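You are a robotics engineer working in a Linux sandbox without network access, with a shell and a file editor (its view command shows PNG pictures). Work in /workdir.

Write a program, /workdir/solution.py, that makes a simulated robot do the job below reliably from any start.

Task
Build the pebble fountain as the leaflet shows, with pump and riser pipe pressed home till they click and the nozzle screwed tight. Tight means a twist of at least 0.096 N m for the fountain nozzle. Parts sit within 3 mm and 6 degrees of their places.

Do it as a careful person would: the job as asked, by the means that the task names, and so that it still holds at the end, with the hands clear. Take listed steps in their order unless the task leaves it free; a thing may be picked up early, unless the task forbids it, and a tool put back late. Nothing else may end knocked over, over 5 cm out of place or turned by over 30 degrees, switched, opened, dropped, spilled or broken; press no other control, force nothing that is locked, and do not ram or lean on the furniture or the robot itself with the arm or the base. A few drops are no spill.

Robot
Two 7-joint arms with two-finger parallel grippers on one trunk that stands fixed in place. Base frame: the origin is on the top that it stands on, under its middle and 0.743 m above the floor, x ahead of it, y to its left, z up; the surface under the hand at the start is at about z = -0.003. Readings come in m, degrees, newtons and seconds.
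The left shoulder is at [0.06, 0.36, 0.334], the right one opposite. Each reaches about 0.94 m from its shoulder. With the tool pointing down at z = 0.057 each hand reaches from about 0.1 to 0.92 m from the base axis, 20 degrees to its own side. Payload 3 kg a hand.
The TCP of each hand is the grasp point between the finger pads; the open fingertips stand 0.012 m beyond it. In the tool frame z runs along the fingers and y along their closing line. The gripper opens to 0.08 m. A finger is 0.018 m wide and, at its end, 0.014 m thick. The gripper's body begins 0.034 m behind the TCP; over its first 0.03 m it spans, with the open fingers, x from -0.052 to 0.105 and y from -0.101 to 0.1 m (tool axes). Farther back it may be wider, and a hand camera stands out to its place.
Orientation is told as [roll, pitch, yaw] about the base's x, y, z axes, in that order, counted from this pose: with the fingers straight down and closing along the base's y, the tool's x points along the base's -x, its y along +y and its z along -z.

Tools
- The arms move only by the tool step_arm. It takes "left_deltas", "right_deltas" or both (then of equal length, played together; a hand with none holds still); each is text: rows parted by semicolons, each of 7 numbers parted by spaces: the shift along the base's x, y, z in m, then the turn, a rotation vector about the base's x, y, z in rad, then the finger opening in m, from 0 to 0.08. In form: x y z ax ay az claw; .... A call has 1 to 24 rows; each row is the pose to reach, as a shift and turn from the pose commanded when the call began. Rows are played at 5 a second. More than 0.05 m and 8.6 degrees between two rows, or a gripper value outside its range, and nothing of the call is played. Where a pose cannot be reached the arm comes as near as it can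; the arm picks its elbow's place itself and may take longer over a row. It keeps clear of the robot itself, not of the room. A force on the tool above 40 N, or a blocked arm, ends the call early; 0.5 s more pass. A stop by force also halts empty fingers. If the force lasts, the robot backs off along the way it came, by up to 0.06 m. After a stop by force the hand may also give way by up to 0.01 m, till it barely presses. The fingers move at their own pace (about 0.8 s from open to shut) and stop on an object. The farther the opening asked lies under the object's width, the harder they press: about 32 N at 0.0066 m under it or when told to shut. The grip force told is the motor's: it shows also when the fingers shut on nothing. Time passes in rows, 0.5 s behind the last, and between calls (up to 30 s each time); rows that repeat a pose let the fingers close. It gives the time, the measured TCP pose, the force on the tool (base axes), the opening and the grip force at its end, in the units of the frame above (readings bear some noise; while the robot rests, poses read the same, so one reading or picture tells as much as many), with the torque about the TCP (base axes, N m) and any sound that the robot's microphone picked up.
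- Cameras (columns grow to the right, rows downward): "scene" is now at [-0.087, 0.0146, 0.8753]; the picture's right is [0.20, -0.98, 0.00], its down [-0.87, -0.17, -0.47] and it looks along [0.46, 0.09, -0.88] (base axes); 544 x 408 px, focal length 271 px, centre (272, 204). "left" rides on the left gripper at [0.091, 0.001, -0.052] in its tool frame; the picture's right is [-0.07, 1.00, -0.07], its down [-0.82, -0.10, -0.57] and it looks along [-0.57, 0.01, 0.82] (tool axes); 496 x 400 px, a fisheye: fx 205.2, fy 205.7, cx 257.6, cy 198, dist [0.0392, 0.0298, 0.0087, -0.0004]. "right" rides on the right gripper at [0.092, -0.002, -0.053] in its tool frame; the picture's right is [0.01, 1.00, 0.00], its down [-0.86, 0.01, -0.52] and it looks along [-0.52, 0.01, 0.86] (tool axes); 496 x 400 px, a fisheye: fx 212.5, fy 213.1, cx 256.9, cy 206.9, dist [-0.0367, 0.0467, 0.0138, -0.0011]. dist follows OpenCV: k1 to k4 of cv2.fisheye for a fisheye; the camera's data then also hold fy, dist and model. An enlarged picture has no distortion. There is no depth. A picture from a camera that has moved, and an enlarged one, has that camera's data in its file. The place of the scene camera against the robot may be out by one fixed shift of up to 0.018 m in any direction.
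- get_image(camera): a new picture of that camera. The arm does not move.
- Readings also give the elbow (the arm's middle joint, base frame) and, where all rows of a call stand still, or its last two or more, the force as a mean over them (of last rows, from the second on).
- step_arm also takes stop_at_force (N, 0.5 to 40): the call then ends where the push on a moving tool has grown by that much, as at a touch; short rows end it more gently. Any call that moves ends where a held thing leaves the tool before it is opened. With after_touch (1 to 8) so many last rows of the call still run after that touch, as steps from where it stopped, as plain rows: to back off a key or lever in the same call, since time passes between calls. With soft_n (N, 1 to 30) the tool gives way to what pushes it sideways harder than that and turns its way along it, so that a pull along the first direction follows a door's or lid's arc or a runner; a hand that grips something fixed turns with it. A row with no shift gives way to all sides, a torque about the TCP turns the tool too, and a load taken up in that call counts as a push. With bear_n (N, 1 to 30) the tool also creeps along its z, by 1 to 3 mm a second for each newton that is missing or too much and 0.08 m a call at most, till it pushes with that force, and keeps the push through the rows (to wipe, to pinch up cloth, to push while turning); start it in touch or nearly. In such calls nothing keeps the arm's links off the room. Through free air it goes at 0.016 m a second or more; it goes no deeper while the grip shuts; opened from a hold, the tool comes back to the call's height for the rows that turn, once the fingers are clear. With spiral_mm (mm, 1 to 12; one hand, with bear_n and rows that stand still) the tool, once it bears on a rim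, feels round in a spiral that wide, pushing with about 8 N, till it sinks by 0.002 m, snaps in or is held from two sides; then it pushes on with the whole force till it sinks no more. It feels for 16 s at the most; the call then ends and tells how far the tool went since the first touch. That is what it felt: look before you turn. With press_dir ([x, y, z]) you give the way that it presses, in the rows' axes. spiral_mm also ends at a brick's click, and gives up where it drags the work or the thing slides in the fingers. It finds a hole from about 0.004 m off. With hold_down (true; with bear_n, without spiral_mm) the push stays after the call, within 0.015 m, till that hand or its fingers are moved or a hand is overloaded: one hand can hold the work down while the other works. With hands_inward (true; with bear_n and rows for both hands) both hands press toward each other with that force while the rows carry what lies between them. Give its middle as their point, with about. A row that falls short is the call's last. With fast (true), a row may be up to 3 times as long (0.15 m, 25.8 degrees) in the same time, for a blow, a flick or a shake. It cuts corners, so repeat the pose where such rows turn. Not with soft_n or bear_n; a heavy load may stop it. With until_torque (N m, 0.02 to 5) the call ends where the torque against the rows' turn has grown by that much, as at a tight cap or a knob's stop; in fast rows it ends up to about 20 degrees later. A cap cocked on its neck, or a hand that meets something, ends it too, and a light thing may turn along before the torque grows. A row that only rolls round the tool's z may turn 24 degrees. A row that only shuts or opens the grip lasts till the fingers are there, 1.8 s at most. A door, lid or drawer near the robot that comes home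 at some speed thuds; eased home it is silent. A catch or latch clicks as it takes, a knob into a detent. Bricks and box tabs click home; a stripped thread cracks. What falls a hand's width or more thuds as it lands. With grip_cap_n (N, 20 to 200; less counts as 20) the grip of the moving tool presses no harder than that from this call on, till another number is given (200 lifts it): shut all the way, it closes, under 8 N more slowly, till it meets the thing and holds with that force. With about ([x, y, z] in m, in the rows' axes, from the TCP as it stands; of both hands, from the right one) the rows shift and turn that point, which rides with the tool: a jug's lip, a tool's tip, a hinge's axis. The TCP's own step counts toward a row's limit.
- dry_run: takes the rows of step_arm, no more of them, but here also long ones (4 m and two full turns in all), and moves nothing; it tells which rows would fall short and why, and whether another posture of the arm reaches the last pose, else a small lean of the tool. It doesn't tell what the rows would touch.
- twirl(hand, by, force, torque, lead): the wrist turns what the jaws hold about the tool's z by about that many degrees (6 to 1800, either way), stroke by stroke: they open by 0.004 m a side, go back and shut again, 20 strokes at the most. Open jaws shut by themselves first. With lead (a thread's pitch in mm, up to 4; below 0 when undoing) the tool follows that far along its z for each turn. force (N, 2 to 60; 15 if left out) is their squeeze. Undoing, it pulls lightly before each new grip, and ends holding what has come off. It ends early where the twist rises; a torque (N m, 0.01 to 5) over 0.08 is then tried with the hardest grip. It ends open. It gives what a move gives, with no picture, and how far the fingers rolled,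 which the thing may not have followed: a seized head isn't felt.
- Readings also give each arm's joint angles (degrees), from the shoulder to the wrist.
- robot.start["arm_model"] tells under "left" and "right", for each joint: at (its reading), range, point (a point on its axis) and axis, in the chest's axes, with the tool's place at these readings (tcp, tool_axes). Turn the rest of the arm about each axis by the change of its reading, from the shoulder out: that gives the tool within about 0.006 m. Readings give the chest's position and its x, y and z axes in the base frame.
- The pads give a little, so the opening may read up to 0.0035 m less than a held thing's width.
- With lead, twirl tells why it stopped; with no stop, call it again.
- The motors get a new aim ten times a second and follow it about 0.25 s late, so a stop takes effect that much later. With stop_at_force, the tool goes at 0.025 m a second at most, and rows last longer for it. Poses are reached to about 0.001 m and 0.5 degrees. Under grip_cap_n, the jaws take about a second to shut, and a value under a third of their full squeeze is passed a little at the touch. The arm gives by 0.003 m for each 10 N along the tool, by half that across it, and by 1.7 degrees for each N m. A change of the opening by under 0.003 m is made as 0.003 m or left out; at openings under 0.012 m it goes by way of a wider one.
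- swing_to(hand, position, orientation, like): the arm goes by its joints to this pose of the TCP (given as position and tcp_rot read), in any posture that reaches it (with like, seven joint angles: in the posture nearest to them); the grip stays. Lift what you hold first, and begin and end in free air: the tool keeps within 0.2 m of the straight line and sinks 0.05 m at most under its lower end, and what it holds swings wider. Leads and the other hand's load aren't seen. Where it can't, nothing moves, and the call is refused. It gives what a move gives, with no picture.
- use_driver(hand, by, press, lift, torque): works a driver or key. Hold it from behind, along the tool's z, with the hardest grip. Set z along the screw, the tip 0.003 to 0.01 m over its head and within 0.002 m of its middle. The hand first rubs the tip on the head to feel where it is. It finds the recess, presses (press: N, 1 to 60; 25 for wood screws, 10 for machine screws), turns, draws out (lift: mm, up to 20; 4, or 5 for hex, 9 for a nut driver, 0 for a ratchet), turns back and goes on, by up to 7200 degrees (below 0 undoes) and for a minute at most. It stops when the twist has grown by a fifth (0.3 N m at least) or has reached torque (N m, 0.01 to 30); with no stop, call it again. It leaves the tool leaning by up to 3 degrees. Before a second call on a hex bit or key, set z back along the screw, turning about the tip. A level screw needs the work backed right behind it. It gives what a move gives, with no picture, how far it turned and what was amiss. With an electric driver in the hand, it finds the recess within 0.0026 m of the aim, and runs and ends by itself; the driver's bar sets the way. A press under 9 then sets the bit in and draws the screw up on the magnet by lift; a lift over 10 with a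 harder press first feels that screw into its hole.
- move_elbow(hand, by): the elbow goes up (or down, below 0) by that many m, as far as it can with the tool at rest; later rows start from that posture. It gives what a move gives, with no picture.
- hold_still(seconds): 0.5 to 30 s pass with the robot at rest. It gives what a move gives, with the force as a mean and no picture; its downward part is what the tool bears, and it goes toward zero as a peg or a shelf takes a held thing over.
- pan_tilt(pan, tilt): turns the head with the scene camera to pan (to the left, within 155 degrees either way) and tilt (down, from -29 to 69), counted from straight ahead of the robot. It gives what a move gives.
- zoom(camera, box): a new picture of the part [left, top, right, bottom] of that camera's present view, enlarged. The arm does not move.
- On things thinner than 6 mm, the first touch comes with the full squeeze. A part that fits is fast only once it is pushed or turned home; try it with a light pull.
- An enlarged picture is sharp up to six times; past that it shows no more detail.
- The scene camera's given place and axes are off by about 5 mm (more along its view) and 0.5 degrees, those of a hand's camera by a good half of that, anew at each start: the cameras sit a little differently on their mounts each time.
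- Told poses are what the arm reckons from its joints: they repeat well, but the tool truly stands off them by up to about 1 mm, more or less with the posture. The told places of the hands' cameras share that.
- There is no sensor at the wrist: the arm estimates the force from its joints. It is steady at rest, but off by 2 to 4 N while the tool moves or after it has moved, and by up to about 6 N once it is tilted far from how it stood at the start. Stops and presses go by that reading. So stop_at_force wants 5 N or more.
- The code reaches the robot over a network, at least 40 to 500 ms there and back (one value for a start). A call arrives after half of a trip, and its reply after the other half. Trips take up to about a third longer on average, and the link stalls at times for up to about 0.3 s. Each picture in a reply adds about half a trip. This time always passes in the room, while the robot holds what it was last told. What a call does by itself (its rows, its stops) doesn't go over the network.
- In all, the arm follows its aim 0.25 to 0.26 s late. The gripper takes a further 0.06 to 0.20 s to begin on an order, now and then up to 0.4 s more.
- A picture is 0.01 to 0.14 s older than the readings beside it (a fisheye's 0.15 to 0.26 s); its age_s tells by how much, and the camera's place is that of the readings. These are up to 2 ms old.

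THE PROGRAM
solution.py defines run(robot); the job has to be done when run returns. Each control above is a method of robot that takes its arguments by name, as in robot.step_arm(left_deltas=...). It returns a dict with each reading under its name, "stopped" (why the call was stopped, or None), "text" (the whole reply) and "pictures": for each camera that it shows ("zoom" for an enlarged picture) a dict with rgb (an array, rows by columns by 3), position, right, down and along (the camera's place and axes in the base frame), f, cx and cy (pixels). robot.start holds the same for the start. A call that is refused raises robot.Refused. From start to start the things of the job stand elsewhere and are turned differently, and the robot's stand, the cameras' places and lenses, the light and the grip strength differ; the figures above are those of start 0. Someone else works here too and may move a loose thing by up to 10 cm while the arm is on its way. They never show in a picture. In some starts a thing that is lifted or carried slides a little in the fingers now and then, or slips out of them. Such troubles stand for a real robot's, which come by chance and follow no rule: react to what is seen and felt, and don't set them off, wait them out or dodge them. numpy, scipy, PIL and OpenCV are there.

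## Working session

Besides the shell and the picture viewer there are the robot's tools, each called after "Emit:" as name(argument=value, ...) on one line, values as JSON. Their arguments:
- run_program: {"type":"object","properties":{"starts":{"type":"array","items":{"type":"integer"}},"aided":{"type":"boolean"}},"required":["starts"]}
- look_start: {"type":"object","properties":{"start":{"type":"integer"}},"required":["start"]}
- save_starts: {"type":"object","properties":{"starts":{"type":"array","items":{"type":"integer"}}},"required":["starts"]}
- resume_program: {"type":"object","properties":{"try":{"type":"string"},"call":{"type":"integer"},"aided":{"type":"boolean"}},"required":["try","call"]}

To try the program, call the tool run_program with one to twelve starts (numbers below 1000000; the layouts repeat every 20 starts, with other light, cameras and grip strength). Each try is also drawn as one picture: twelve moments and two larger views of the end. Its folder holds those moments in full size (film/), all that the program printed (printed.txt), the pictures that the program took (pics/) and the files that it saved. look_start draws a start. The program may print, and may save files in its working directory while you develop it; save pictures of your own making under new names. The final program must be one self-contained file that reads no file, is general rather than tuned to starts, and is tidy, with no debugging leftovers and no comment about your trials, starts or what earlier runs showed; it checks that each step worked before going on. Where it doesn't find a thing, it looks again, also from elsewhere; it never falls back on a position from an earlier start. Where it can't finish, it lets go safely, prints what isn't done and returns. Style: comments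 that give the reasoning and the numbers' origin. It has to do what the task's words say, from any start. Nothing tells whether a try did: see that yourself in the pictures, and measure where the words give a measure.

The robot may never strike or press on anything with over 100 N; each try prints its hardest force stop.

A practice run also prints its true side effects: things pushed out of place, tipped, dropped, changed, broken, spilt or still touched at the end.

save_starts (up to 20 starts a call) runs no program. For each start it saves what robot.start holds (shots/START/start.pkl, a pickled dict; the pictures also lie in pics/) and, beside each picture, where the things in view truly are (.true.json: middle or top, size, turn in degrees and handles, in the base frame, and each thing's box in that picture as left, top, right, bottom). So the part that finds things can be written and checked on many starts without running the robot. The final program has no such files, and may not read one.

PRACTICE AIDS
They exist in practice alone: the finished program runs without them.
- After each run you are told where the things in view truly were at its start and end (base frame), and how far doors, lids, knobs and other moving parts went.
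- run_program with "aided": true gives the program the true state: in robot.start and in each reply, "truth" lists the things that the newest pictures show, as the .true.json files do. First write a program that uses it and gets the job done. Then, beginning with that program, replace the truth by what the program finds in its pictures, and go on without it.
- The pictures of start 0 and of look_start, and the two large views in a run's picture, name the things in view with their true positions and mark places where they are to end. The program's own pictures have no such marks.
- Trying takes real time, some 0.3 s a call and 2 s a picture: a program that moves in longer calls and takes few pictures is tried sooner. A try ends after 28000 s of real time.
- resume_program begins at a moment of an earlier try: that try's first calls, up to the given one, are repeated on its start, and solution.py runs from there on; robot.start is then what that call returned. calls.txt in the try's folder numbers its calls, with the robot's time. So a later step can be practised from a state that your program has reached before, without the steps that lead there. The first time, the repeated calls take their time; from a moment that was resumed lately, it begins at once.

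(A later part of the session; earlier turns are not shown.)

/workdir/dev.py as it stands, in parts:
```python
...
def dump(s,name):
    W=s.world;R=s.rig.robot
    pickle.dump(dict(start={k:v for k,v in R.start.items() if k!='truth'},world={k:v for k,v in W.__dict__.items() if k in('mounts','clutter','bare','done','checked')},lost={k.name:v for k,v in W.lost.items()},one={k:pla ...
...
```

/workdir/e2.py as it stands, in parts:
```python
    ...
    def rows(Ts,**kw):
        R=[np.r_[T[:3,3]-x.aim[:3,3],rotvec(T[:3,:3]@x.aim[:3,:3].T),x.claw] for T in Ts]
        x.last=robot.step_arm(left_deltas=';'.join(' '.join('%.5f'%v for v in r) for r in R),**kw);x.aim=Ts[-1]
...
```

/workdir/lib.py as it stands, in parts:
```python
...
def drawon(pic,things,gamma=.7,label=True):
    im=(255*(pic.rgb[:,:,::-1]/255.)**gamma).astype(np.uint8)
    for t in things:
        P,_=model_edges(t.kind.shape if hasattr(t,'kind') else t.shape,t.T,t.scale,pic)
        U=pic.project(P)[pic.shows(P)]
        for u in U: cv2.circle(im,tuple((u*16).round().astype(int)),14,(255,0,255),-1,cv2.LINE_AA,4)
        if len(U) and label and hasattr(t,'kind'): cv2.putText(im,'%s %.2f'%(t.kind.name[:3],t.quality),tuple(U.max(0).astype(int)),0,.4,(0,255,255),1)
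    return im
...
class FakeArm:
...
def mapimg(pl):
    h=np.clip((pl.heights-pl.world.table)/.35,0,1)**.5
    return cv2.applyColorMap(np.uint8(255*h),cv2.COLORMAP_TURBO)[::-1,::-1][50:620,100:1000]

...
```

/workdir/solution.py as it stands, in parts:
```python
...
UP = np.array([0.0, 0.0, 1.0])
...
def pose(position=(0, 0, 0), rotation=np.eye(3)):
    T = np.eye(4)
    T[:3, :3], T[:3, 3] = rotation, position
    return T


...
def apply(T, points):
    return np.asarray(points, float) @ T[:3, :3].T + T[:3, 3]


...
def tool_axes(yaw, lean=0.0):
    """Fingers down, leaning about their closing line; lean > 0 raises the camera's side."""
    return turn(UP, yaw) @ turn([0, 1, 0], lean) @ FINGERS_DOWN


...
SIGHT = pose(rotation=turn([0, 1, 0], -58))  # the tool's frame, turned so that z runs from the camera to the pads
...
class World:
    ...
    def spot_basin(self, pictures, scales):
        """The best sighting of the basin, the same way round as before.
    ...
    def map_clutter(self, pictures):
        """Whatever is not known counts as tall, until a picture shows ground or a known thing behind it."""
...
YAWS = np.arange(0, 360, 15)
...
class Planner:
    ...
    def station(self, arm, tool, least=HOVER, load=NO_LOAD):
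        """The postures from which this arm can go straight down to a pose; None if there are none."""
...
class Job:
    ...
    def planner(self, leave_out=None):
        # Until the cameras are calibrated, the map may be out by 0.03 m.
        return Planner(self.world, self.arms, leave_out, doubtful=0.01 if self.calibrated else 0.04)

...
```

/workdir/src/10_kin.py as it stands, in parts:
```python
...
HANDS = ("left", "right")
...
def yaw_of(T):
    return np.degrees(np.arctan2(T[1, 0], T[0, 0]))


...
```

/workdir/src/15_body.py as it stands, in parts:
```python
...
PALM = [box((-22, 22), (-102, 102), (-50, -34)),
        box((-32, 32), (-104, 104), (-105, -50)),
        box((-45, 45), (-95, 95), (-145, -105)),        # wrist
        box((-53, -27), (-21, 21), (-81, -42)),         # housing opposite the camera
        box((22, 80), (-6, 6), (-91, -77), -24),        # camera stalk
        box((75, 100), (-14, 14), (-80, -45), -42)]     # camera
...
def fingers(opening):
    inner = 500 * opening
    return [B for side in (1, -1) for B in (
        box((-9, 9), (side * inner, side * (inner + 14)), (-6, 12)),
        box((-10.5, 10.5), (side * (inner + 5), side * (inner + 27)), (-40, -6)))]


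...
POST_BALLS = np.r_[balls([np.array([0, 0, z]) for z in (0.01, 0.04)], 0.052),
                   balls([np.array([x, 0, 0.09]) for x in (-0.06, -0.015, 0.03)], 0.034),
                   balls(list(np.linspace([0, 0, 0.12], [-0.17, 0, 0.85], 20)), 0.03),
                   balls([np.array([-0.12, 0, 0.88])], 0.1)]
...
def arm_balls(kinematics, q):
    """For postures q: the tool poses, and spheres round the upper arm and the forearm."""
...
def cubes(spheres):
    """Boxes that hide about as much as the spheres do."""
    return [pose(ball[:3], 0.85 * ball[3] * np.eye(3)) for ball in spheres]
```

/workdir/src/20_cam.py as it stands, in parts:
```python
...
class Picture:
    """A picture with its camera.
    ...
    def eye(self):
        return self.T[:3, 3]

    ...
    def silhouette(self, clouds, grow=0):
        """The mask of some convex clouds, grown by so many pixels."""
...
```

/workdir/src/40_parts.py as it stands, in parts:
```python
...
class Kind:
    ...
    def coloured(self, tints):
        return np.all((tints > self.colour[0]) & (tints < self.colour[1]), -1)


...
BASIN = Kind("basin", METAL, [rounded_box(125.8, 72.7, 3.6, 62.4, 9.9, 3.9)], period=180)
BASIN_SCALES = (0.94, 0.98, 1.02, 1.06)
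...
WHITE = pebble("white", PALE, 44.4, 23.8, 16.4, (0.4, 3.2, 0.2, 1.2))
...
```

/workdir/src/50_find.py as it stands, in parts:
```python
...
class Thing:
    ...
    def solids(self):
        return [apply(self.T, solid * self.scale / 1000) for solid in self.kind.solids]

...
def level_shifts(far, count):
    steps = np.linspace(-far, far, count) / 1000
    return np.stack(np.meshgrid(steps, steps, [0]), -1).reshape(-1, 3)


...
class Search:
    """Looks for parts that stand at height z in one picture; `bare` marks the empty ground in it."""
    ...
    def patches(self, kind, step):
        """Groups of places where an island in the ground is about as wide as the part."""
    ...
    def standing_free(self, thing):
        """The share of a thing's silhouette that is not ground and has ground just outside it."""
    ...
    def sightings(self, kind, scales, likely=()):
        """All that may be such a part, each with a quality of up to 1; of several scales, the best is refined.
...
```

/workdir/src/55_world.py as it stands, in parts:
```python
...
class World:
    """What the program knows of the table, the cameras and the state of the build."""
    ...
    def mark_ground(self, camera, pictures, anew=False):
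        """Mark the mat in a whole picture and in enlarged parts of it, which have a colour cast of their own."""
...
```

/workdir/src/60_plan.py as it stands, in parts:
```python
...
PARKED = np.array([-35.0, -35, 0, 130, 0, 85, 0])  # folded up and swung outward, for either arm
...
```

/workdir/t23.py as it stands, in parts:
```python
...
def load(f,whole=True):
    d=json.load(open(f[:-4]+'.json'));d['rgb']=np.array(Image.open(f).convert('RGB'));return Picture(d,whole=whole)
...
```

```bash
cd /workdir && ls runs/081_start237/pics/*.png | sed 's/.*\///' | sort -n | tr '\n' ' '; sed -n 80,100p lib.py | cut -c1-260; sed -n '/^class Search/,/def leaflets/p' src/50_find.py | sed -n 18,90p; sed -n 1,75p src/50_find.py; python3 - <<'EOF'
import glob,cv2,numpy as np,os
fs=sorted(glob.glob('/workdir/runs/081_start237/pics/*.png'),key=lambda f:int(os.path.basename(f).split('_')[0]))
fs=[f for f in fs if 'zoom' not in f and not os.path.basename(f).startswith('000')][:2]
cv2.imwrite('/workdir/tmp/w.png',np.hstack([cv2.imread(f)[:400] for f in fs]))
EOF
```

```text
000_left.png 000_right.png 000_scene.png 007_scene.png 011_zoom.png 012_zoom.png 013_left.png 014_zoom.png 015_zoom.png 023_zoom.png 024_zoom.png 033_zoom.png 034_zoom.png 037_scene.png 039_scene.png 042_zoom.png 044_zoom.png 045_left.png 046_zoom.png 047_zoom.png 051_scene.png 055_zoom.png 056_zoom.png 057_left.png 058_zoom.png 059_zoom.png 063_zoom.png 064_zoom.png 069_zoom.png 070_zoom.png 074_scene.png 078_zoom.png 079_zoom.png 080_left.png 081_zoom.png 082_zoom.png 086_zoom.png 087_zoom.png 091_scene.png 093_scene.png 097_zoom.png 098_zoom.png 099_left.png 100_zoom.png 101_zoom.png 105_zoom.png 106_zoom.png 111_scene.png 114_zoom.png 115_zoom.png 116_left.png 118_zoom.png 119_zoom.png         if key!='zoom': cam=key
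        if not lo<=int(n)<=hi: continue
        d=json.load(open(f[:-3]+'json'));d['rgb']=cv2.imread(f)[:,:,::-1];car=None if cam=='scene' else Picture(d).T@inverse(br[cam])
        sc=cubes(POST_BALLS[:-1])
        for a in A:
            T,u,fo=arm_balls(a.kinematics,PARKED);sc+=cubes(a.stand)
            sc+=[car@inverse(SIGHT)@B for B in PALM+fingers(.08)] if a.hand==cam else cubes(np.r_[u[0],fo[0]])+[T[0]@B for B in PALM+fingers(.08)]
        p=Picture(d,car,W.mounts[cam],sc,key!='zoom');p.n=n
        out.append(p)
    return markall(out,W)
def moves(W,A,seat,parts):
    J=Job.__new__(Job);J.world,J.arms,J.calibrated=W,A,True;t=time.time();m=J.plan(seat,parts)
    return m and '%s %s lean %.0f cost %.0f %.0fs'%('fit' if m.goal is seat else 'drag' if m.dragged else 'stage' if m.goal else 'right',m.take.arm.hand,180-tilt_of(m.take.tool),m.cost,time.time()-t)
def surveys(run):
    W,A=loadstate(run+"/s%d"%min(int(os.path.basename(f)[1:-4]) for f in glob.glob(f"runs/{run}/s*.pkl")))
    ns=[n for n,f in sorted((int(os.path.basename(f).split('_')[0]),f) for f in glob.glob(f'runs/{run}/pics/*.png')) if 'scene' in f][2:]
    def pics(k):
        P=loadpics(run,ns[k],ns[k]+34,W);i=9
        while i+1<len(P) and P[i].whole and not P[i+1].whole and P[i].eye[2]>.45 and P[i].dist is not None: i+=2
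        return P[:i]
    return W,pics,len(ns)
    def patches(self, kind, step):
        """Groups of places where an island in the ground is about as wide as the part."""
        body = kind.solids[0]
        half_width, height = np.ptp(body[:, :2], axis=0).min() / 2, body[:, 2].max()
        around = 2 * int((min(kind.radius, 3 * half_width) + 0.3 * height + 15) / 1000 / FINE) + 1
        # A straight shore leaves this share of ground in the window; an island leaves more.
        shore = 0.5 - self.inland / (1000 * FINE * around)
        fits = cv2.blur(np.float32(self.ground), (around, around)) > shore + 0.05
        fits &= (self.inland > 0.75 * half_width) & (self.inland < 1.15 * half_width + 0.5 * height + 3)
        fits &= cv2.blur(np.float32(kind.coloured(self.tints)), (int(half_width / 500 / FINE),) * 2) > 0.3
        every = max(1, round(step / 1000 / FINE))
        labels = ndimage.label(fits[::every, ::every], np.ones((3, 3)))[0]
        eye = self.picture.eye
        for label, window in enumerate(ndimage.find_objects(labels), 1):
            places = self.cells[::every, ::every][window][labels[window] == label]
            yield places + (eye - places) * [1, 1, 0] * height / 2000 / (eye[2] - self.z)

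    def standing_free(self, thing):
        """The share of a thing's silhouette that is not ground and has ground just outside it."""
        picture = self.picture
        inside = picture.silhouette(thing.solids())
        if not inside.any():
            return 0.0
        out = (cv2.distanceTransform(np.uint8(~inside), cv2.DIST_L2, 3) - 1.5) / pixels_per_mm(picture, thing.place)
        # A shiny part tints the ground for some 5 mm around it.
        return self.bare[(out > 3) & (out < 9)].mean() * (1 - self.bare[inside].mean())

    def sightings(self, kind, scales, likely=()):
        """All that may be such a part, each with a quality of up to 1; of several scales, the best is refined.

        The groups of places in `likely` are searched besides the islands."""
        step = max(2.0, kind.radius / 25)
        yaws = np.linspace(0, 180, int(kind.radius / step) + 4 if kind.period else 1, endpoint=False)
        image = edge_image(self.picture, self.bare, 0.7 + 0.15 * step)
        matches = [(*max((best_match(kind.rough, scale, places, yaws, step, self.picture, image)
                          for scale in scales), key=first), places) for places in (*self.patches(kind, step), *likely)]
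        sigma = doubt(across=2 * step, yaw=10 * bool(kind.period), size=len(scales) - 1)
        found = []
        for score, T, scale, places in sorted(matches, key=first)[-5:]:
            if score > 0.55:
                # The circles of a round part also match each other, so its island's middle is tried too.
                guesses = [T] if kind.period else [T, upright(places.mean(0))]
                fit = best_fit(kind, [self.picture], guesses, scale, sigma, step, rough=True)
                thing = Thing(kind, fit.T, fit.scale)
                thing.quality = fit.closeness * fit.seen ** 0.5 * (0.2 + 0.8 * self.standing_free(thing))
                thing.pic = self.picture  #DEV
                found.append(thing)
        return found

    def leaflets(self):


# ---------------------------------------------------------------- finding things

# The stretch of table that is mapped (m): all that the hands can reach.
MAP_FROM, MAP_TO = np.array([-0.3, -1.1]), np.array([1.1, 1.1])
FINE, COARSE = 0.002, 0.01


def map_cells(step, z):
    x, y = (low + step * np.arange(round((high - low) / step)) for low, high in zip(MAP_FROM, MAP_TO))
    return np.stack(np.meshgrid(x, y, [z], indexing="ij"), -1)[:, :, 0]


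def tones(picture):
    """For each pixel, in logarithms: green over red, green over blue, and lightness."""
    log = np.log(picture.smooth() + DARK_LEVEL)
    return np.dstack([log[..., 1] - log[..., 0], log[..., 1] - log[..., 2], log.mean(2)])


# How far the tones of a bare surface stray: shade changes its lightness far more than its hue.
MAT_SPREAD, WOOD_SPREAD = np.array([0.08, 0.12, 1.1]), np.array([0.1, 0.18, 0.3])


def mat_tone(picture, table, known):
    """The mat is the greenest of the common tones on the table ahead, if that is in view."""
    points = map_cells(0.02, table)[20:48, 30:80].reshape(-1, 3)
    found = picture.sample(picture.project(points[picture.shows(points)])[None], tones(picture))[0]
    if len(found) < 50:
        return known
    scaled = found / MAT_SPREAD
    common = cKDTree(scaled).query_ball_point(scaled, 0.5, return_length=True)
    return found[np.argmax(common * (common > common.max() / 4) * np.exp(10 * found[:, 0]))]


def against(pixels, tone, spread):
    """The pixels' tones less a surface's, which first settles on this picture, and where they match it."""
    off = pixels - tone
    for _ in range(2):
        near = off[::4, ::4][np.linalg.norm(off[::4, ::4] / spread, axis=2) < 1]
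        if len(near) > 300:
            off -= np.median(near, 0)
    # Shade goes deeper than sheen goes bright.
    return off, np.linalg.norm(np.maximum(off * [1, 1, 1.5], -off) / spread, axis=2) < 1


class Thing:
    def __init__(self, kind, T, scale, quality=1.0, fallen=False):
        self.kind, self.T, self.scale, self.quality, self.fallen = kind, T, scale, quality, fallen

    @property
    def place(self):
        return self.T[:3, 3]

    @property
    def middle(self):
        return apply(self.T, self.kind.waist * self.scale / 1000 * UP)

    @property
    def top(self):
        return max(solid[:, 2].max() for solid in self.solids())

    @property
    def bottom(self):
        return min(solid[:, 2].min() for solid in self.solids())

    @property
    def tumbled(self):
        return tilt_of(self.T) > 4

    def at(self, T):
        return Thing(self.kind, T, self.scale, self.quality, self.fallen)

    def posed(self, middle, rotation):
        return self.at(pose(middle, rotation) @ pose(-self.kind.waist * self.scale / 1000 * UP))
```

View /workdir/tmp/w.png

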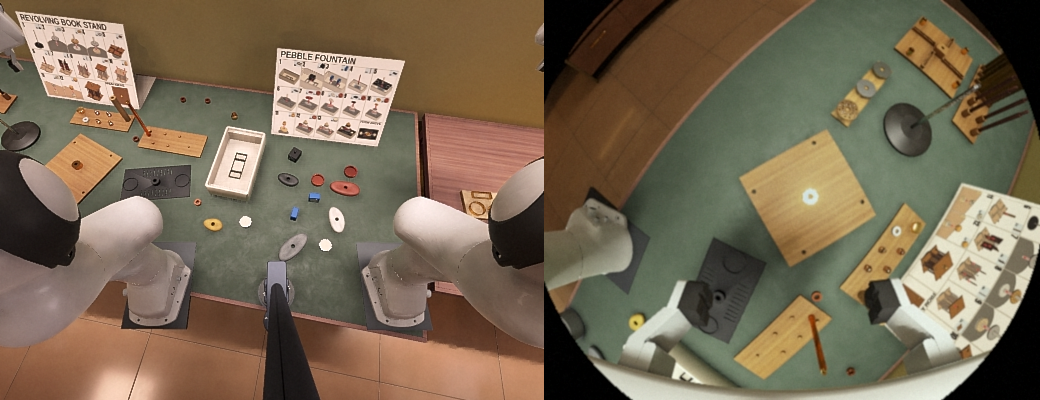

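```bash
cd /workdir && cat >> lib.py <<'EOF'
_ST=None
def scenepic(f):
    global _ST
    if _ST is None:
        st=pickle.load(open('runs/074_start230/s79.pkl','rb'))['start'];_ST=cubes(POST_BALLS[:-1])
        for a in [FakeArm(st,h) for h in HANDS]:
            T,u,fo=arm_balls(a.kinematics,PARKED);_ST+=cubes(a.stand)+cubes(np.r_[u[0],fo[0]])+[T[0]@B for B in PALM+fingers(.08)]
    d=json.load(open(f[:-3]+'json'));d['rgb']=cv2.imread(f)[:,:,::-1]
    return World().mark_ground('scene',[Picture(d,None,np.eye(4),_ST,True)],True)[0]
EOF
cat > t32.py <<'EOF'
exec(open('lib.py').read())
for f in sorted(glob.glob('runs/081_start237/pics/*_scene.png'))[1:4]:
    p=scenepic(f);S=Search(p,p.bare,0)
    print(f[-13:],[(x.mean(0)[:2],len(x)) for x in S.patches(BASIN,5.8)])
    for t in S.sightings(BASIN,BASIN_SCALES): print('  ',t.place,'%.0f sc %.2f q %.2f free %.2f'%(yaw_of(t.T),t.scale,t.quality,S.standing_free(t)))
    for t in S.sightings(BASIN,BASIN_SCALES,[np.array([.443,.139,0])+level_shifts(40,15)])[-1:]: print('  likely',t.place,'%.0f sc %.2f q %.2f free %.2f'%(yaw_of(t.T),t.scale,t.quality,S.standing_free(t)))
im=drawon(p,S.sightings(BASIN,BASIN_SCALES),1);b=im.copy();b[p.bare]=(0,255,0);b[~p.bare&~BASIN.coloured(p.tints)]=(255,0,0)
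cv2.imwrite('tmp/w.png',np.hstack([im,b]))
EOF
./py t32.py; grep -n "def best_match" -B16 -A14 src/50_find.py | cut -d- -f2-; grep -n "^METAL\|METAL =" src/40_parts.py
```

```text
007_scene.png [(array([ 0.08, -0.34]), 32), (array([0.36, 0.42]), 89), (array([0.45, 0.13]), 360), (array([0.44, 0.69]), 225), (array([0.54, 0.38]), 39), (array([0.57, 0.96]), 22), (array([ 0.61, -0.33]), 144), (array([ 0.64, -0.09]), 102), (array([0.82, 0.89]), 5)]
   [ 0.54  0.38 -0.  ] 62 sc 0.92 q 0.15 free 0.60
   [ 0.62 -0.3  -0.  ] 82 sc 0.90 q 0.30 free 0.43
   [ 0.65 -0.12  0.  ] 82 sc 0.93 q 0.31 free 0.49
   [0.4  0.71 0.  ] 149 sc 1.07 q 0.42 free 0.57
   [0.46 0.13 0.  ] 167 sc 0.98 q 0.41 free 0.75
  likely [0.46 0.13 0.  ] 167 sc 0.98 q 0.41 free 0.75
037_scene.png [(array([ 0.08, -0.34]), 33), (array([0.36, 0.42]), 83), (array([0.45, 0.13]), 359), (array([0.44, 0.69]), 224), (array([0.54, 0.38]), 41), (array([0.57, 0.96]), 24), (array([ 0.61, -0.33]), 144), (array([ 0.64, -0.09]), 97), (array([0.82, 0.89]), 2), (array([0.83, 0.88]), 1)]
   [ 0.54  0.38 -0.  ] 62 sc 0.92 q 0.15 free 0.60
   [ 0.62 -0.3  -0.  ] 82 sc 0.90 q 0.30 free 0.43
   [ 0.65 -0.12  0.  ] 82 sc 0.93 q 0.31 free 0.50
   [0.4  0.71 0.  ] 149 sc 1.07 q 0.41 free 0.57
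   [0.46 0.13 0.  ] 167 sc 0.98 q 0.42 free 0.75
  likely [0.46 0.13 0.  ] 167 sc 0.98 q 0.42 free 0.75
039_scene.png [(array([ 0.08, -0.34]), 34), (array([0.36, 0.42]), 70), (array([0.45, 0.13]), 358), (array([0.44, 0.69]), 223), (array([0.54, 0.38]), 41), (array([0.57, 0.96]), 23), (array([ 0.61, -0.33]), 144), (array([ 0.64, -0.09]), 100), (array([0.82, 0.89]), 4)]
   [ 0.54  0.38 -0.  ] 62 sc 0.92 q 0.14 free 0.60
   [ 0.62 -0.3  -0.  ] 82 sc 0.90 q 0.30 free 0.43
   [ 0.65 -0.12  0.  ] 82 sc 0.93 q 0.31 free 0.49
   [0.4  0.71 0.  ] 149 sc 1.07 q 0.41 free 0.57
   [0.46 0.13 0.  ] 167 sc 0.98 q 0.42 free 0.75
  likely [0.46 0.13 0.  ] 167 sc 0.98 q 0.42 free 0.75

def edge_image(picture, bare, blur):
    return np.dstack([np.log(picture.smooth(blur) + DARK_LEVEL) @ OPPONENT.T,
                      cv2.GaussianBlur(np.float32(bare), (0, 0), blur)])


def edge_scores(shape, T, scale, shifts, apart, picture, image):
    """The contrast between `apart` px inside and outside a shape's edges, for each of some shifts."""
    points, directions = (x[::3] for x in model_edges(shape, T, scale, picture))
    across = max(1.0, apart) * edge_pixels(picture, points, directions)[1]
    pixels = picture.project(points + shifts[:, None])
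    change = picture.sample(pixels + across, image) - picture.sample(pixels - across, image)
    contrast = np.linalg.norm(change[..., :3], axis=2)
    return np.mean((contrast / (contrast + 0.15) + abs(change[..., 3])) * picture.holds(pixels), 1)


120:def best_match(shape, scale, places, yaws, step, picture, image, rotation=np.eye(3)):
    """The place and further turn at which a shape's edges meet the most contrast; places are `step` mm apart."""
    middle = places.mean(0)
    apart = 0.8 * step * pixels_per_mm(picture, model_edges(shape, pose(middle, rotation), scale, picture)[0].mean(0))
    best = -1, None, scale
    for turned in (turn(UP, yaw) @ rotation for yaw in yaws):
        score = edge_scores(shape, pose(middle, turned), scale, places - middle, apart, picture, image)
        if score.max() > best[0]:
            best = score.max(), pose(places[score.argmax()], turned), scale
    return best


def level_shifts(far, count):
    steps = np.linspace(-far, far, count) / 1000
    return np.stack(np.meshgrid(steps, steps, [0]), -1).reshape(-1, 3)
46:WOOD, METAL = [(-9, -0.05), (-0.05, 9), (-0.2, 9)], [ANY, ANY, ANY]
```

View /workdir/tmp/w.png

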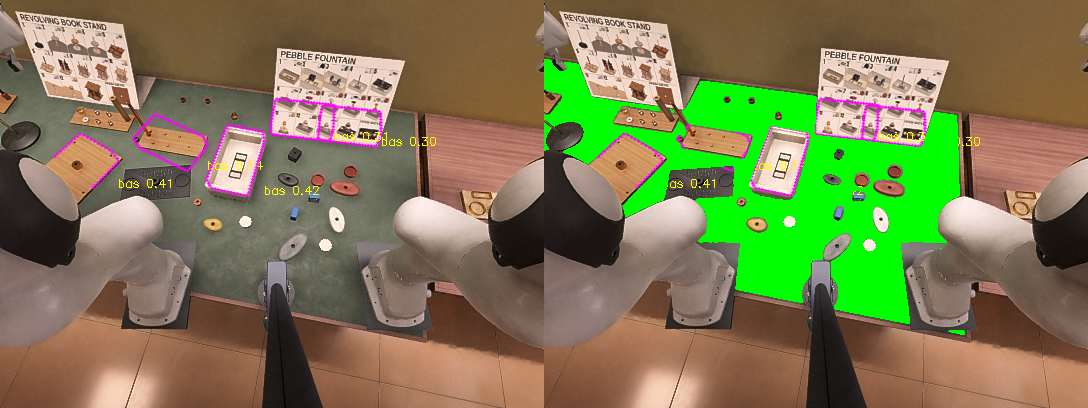

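```bash
cd /workdir && ls shots | head -30 | tr '\n' ' '; ls shots/0 shots/0/pics; grep -n "^BAYS" -A3 src/40_parts.py; sed -n 40,48p src/40_parts.py; cat > t33.py <<'EOF'
exec(open('lib.py').read())
truth={}
for f in glob.glob('shots/*/pics/*.true.json')+glob.glob('shots/*/*.true.json'):
    J=json.load(open(f));J=J if isinstance(J,list) else J.get('things',[])
    for t in J:
        if t['name']=='fountain basin': truth[int(f.split('/')[1])%20]=np.array(t['centre'])
print(len(truth));rows=[];seen=set()
for r in sorted(glob.glob('runs/0[3-9]*'),reverse=True):
    s=int(r.split('start')[1])
    fs=[f for f in sorted(glob.glob(r+'/pics/0[01][0-9]_scene.png')) if '000_' not in f]
    if s in seen or not fs or abs(json.load(open(fs[0][:-3]+'json'))['along'][2]+.9135)>.01: continue
    seen.add(s);p=scenepic(fs[0]);S=Search(p,p.bare,0)
    for t in S.sightings(BASIN,BASIN_SCALES):
        rows.append(dict(s=s,f=fs[0],T=t.T,scale=t.scale,q=t.quality,ok=np.linalg.norm((t.place-truth[s%20])[:2])<.05,tint=np.median(p.tints[p.silhouette(t.solids())],0)))
pickle.dump(rows,open('tmp/basins.pkl','wb'));print(len(seen))
m=sorted((max([r['q'] for r in rows if r['s']==s and r['ok']]+[0])-max([r['q'] for r in rows if r['s']==s and not r['ok']]+[0]),s) for s in seen)
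print([(round(float(a),2),b) for a,b in m[:14]])
T=np.array([r['tint'] for r in rows if r['ok']]);print('true',np.percentile(T,[0,5,50,95,100],axis=0).T,np.percentile([r['q'] for r in rows if r['ok']],[0,5,50]))
for r in sorted([r for r in rows if not r['ok']],key=lambda r:-r['q'])[:14]: print(r['s'],'%.2f'%r['q'],r['T'][:2,3],r['tint'])
EOF
time ./py t33.py
```

```text
0 1 10 11 12 13 14 15 16 17 18 19 2 3 4 5 6 7 8 9 shots/0:
pics
start.pkl

shots/0/pics:
000_left.json
000_left.png
000_left.true.json
000_right.json
000_right.png
000_right.true.json
000_scene.json
000_scene.png
000_scene.true.json
62:BAYS = [only(outline(slab(50.9, 20.7, 9.4, 17.8)), lambda x, y, z: abs(x) > 26)] + [
63-    rim(rectangle(half, 17.9, z, x), 32, side)
64-    for half, x, top in ((21.7, 0, 15), (10.2, 37.7, 17.8), (10.2, -37.7, 17.8)) for z, side in ((9.4, -1), (top, 1))]
65-PEGS = ((-19.3, -24), (38.6, -24), (96.5, -24), (-67.5, 14.5), (9.6, 24), (67.5, 24))


# Colours are ranges of a part's tones (see `tones`) less the mat's, which takes out the light.
ANY = (-9, 9)
PALE, STONE, DARK = ([(-0.35, 0.15), (-0.35, 0.2), lightness] for lightness in ((0, 9), (-0.5, 0.65), (-9, 0.1)))
BLUE, BRICK, OCHRE = [ANY, (-9, -0.25), ANY], [(-9, -0.4), ANY, ANY], [ANY, (0.2, 9), ANY]
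WOOD, METAL = [(-9, -0.05), (-0.05, 9), (-0.2, 9)], [ANY, ANY, ANY]

# Leaning by 45 degrees lets the pipe pass beside the palm, up to the camera, so a part can be taken far
20
134
[(-0.0, 237), (0.12, 168), (0.12, 63), (0.12, 203), (0.13, 236), (0.15, 217), (0.16, 108), (0.17, 133), (0.18, 81), (0.18, 162), (0.18, 102), (0.18, 142), (0.2, 221), (0.21, 83)]
true [[-0.23 -0.2  -0.15 -0.1   0.06]
 [-0.16 -0.13 -0.06  0.    0.05]
 [ 0.33  0.41  0.58  0.74  0.83]] [0.41 0.52 0.68]
176 0.52 [0.21 0.19] [-0.12 -0.12 -0.35]
236 0.52 [0.21 0.17] [-0.16 -0.16 -0.34]
237 0.42 [0.4  0.71] [-0.3   0.21  0.29]
168 0.41 [0.42 0.77] [-0.27  0.21  0.25]
131 0.41 [ 0.6  -0.15] [-0.13 -0.13  0.55]
75 0.41 [0.23 0.11] [-0.11 -0.13 -0.31]
197 0.41 [0.38 0.73] [-0.38  0.31  0.48]
191 0.39 [ 0.61 -0.14] [-0.15 -0.08  0.51]
102 0.39 [ 0.64 -0.17] [-0.14 -0.12  0.48]
231 0.39 [ 0.6  -0.14] [-0.18 -0.1   0.65]
82 0.39 [ 0.65 -0.15] [-0.2  -0.1   0.59]
108 0.39 [0.4  0.75] [-0.38  0.28  0.25]
171 0.39 [ 0.59 -0.14] [-0.17 -0.03  0.4 ]
230 0.39 [0.04 0.34] [-0.17 -0.06 -0.05]
real	1m17.921s
user	1m16.765s
sys	0m0.945s
```

```bash
cd /workdir && md5sum solution.py && cat > t34.py <<'EOF'
exec(open('lib.py').read())
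class R: start=pickle.load(open('runs/074_start230/s79.pkl','rb'))['start']
def job(f):
    J=Job(R);W=J.world;p=scenepic(f);W.basin=W.spot_basin([p],BASIN_SCALES);W.map_clutter([p])
    J.rig.readings=dict(R.start)
    for a in J.arms: J.rig.readings[a.hand+'_joint angles']=PARKED
    return J
if __name__=='__main__':
  for n in ('037','091'):
    J=job(f'runs/081_start237/pics/{n}_scene.png');W=J.world;pl=J.planner();print(n,W.basin.place)
    for arm in J.arms:
        for dist in (.3,.35,.4):
            back=pose(-apply(SIGHT@arm.lens.bracket,dist*UP))
            st=sorted(filter(None,[pl.station(arm,pose(W.basin.place,tool_axes(y,35))@back,0) for y in YAWS[::2]]),key=lambda s:s.strain+30*s.rise)
            print(arm.hand,dist,[(round(float(s.strain),1),round(float(s.rise),2)) for s in st[:4]])
  cv2.imwrite('tmp/w.png',mapimg(pl))
EOF
./py t34.py; grep -n "def visit" -A22 src/70_arm.py | cut -d- -f2-
```

```text
ba924588b5fe9975f15c65407465ea15  solution.py
037 [0.46 0.13 0.  ]
left 0.3 [(2.7, 0.0), (2.8, 0.0), (2.8, 0.0), (3.5, 0.01)]
left 0.35 [(2.4, 0.0), (2.7, 0.0), (3.3, 0.0), (3.3, 0.0)]
left 0.4 [(2.0, 0.0), (2.3, 0.0), (2.2, 0.01), (2.6, 0.0)]
right 0.3 [(2.2, 0.01), (2.5, 0.0), (2.4, 0.03), (3.5, 0.0)]
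right 0.35 [(2.2, 0.0), (2.4, 0.0), (2.5, 0.0), (3.6, 0.0)]
right 0.4 [(2.2, 0.0), (2.3, 0.0), (2.6, 0.0), (3.1, 0.0)]
091 [0.4  0.71 0.  ]
left 0.3 []
left 0.35 [(1.8, 0.1), (2.2, 0.1)]
left 0.4 [(1.9, 0.05), (2.2, 0.05), (2.2, 0.05), (2.4, 0.05)]
right 0.3 []
right 0.35 []
right 0.4 []
170:    def visit(self, planner, station):
        """Come to rest above a station, with the other arm out of the way."""
        for other in self.rig.arms:
            if other is not self:
                other.park(planner)
        held = self.held
        try:
            self.travel(planner, station.postures)
        except Trouble:
            if held is self.held:
                self.failures.append(station.tool)
            raise
        self.move(shifted(station.tool, station.rise * UP))


class Rig:
    """The robot, with its latest readings."""

    def __init__(self, robot, world):
        self.robot, self.world, self.readings = robot, world, robot.start
        self.random = np.random.default_rng(0)
        self.clicks = 0
        self.arms = [Arm(self, hand) for hand in HANDS]
```

View /workdir/tmp/w.png

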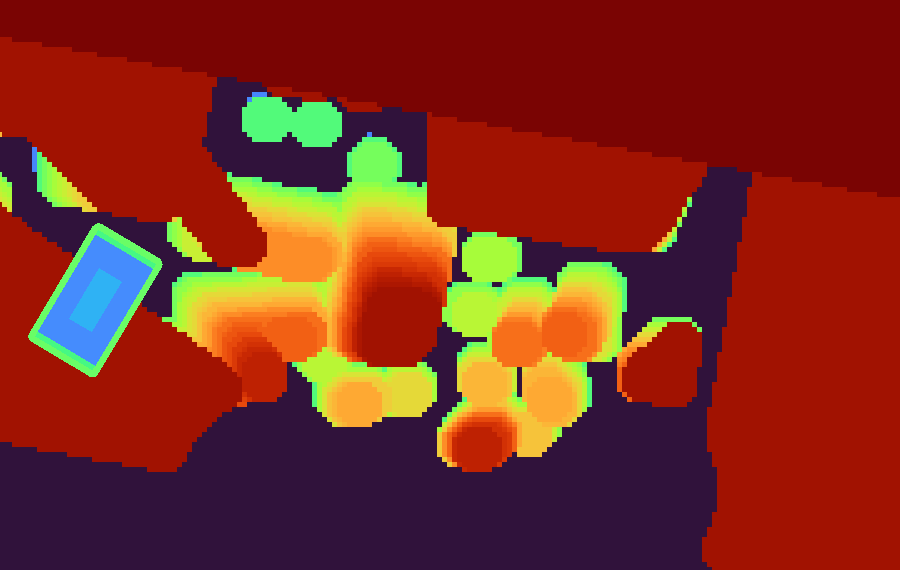

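```bash
cd /workdir && cat > t35.py <<'EOF'
exec(open('lib.py').read())
rows=pickle.load(open('tmp/basins.pkl','rb'));P={}
for r in rows:
    if r['f'] not in P: P={r['f']:scenepic(r['f'])}
    p=P[r['f']];t=Thing(BASIN,r['T'],r['scale']);x=p.tints[p.silhouette(t.solids())]
    r['pale']=WHITE.coloured(x).mean();r['cream']=np.mean(WHITE.coloured(x)&(x[:,1]<.12)&(x[:,2]>.1))
for key in ('pale','cream'):
    print(key,np.percentile([r[key] for r in rows if r['ok']],[0,5,50]))
    for base in (.3,.5):
        g=lambda r:r['q']*(base+r[key])
        m=sorted((max([g(r) for r in rows if r['s']==s and r['ok']]+[0])/max([g(r) for r in rows if r['s']==s and not r['ok']]+[.01]),s) for s in {r['s'] for r in rows})
        print('  ',base,[(round(float(a),2),b) for a,b in m[:8]])
EOF
./py t35.py; grep -n "^WHITE\|WHITE =\|WHITE," src/40_parts.py | head -3; grep -n "spot_basin" src/*.py | cut -c1-170; grep -n "def clashes" -A6 src/50_find.py
```

```text
pale [0.86 0.88 0.94]
   0.3 [(1.34, 63), (1.35, 237), (1.39, 133), (1.4, 203), (1.43, 142), (1.45, 162), (1.46, 111), (1.47, 102)]
   0.5 [(1.35, 63), (1.35, 237), (1.39, 203), (1.4, 133), (1.43, 142), (1.46, 162), (1.47, 102), (1.47, 111)]
cream [0.82 0.86 0.91]
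   0.3 [(1.33, 63), (1.41, 237), (1.42, 133), (1.44, 203), (1.47, 142), (1.5, 162), (1.5, 82), (1.5, 102)]
   0.5 [(1.34, 63), (1.4, 237), (1.42, 133), (1.43, 203), (1.47, 142), (1.5, 162), (1.5, 102), (1.5, 82)]
96:WHITE = pebble("white", PALE, 44.4, 23.8, 16.4, (0.4, 3.2, 0.2, 1.2))
99:PEBBLES = (GREY, RED, WHITE, BLACK, YELLOW)
111:         (RING, 0, 89.3, 0), (RED, 0, 100.9, 25), (RING, 0, 118.3, 0), (WHITE, 0, 129.9, -20),
src/55_world.py:148:    def spot_basin(self, pictures, scales):
src/55_world.py:192:        seen = self.spot_basin([whole], self.scale * np.array([0.97, 1, 1.03]))
src/55_world.py:212:        self.follow_basin(self.spot_basin(wholes, [self.scale]), pictures)
src/80_job.py:114:        basin = world.spot_basin(world.mark_ground(arm.hand, [arm.picture()]), BASIN_SCALES)
src/80_job.py:126:        world.basin = world.spot_basin(overview, BASIN_SCALES)
99:    def clashes(self, other):
100-        """Whether both claim the same room, rather than that one lies on the other."""
101-        a, b = (thing.solids()[0][:, 2] for thing in (self, other))
102-        return min(a.max(), b.max()) > max(a.min(), b.min()) + 0.001 and self.overlaps(other)
103-
104-
105-def edge_image(picture, bare, blur):
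```

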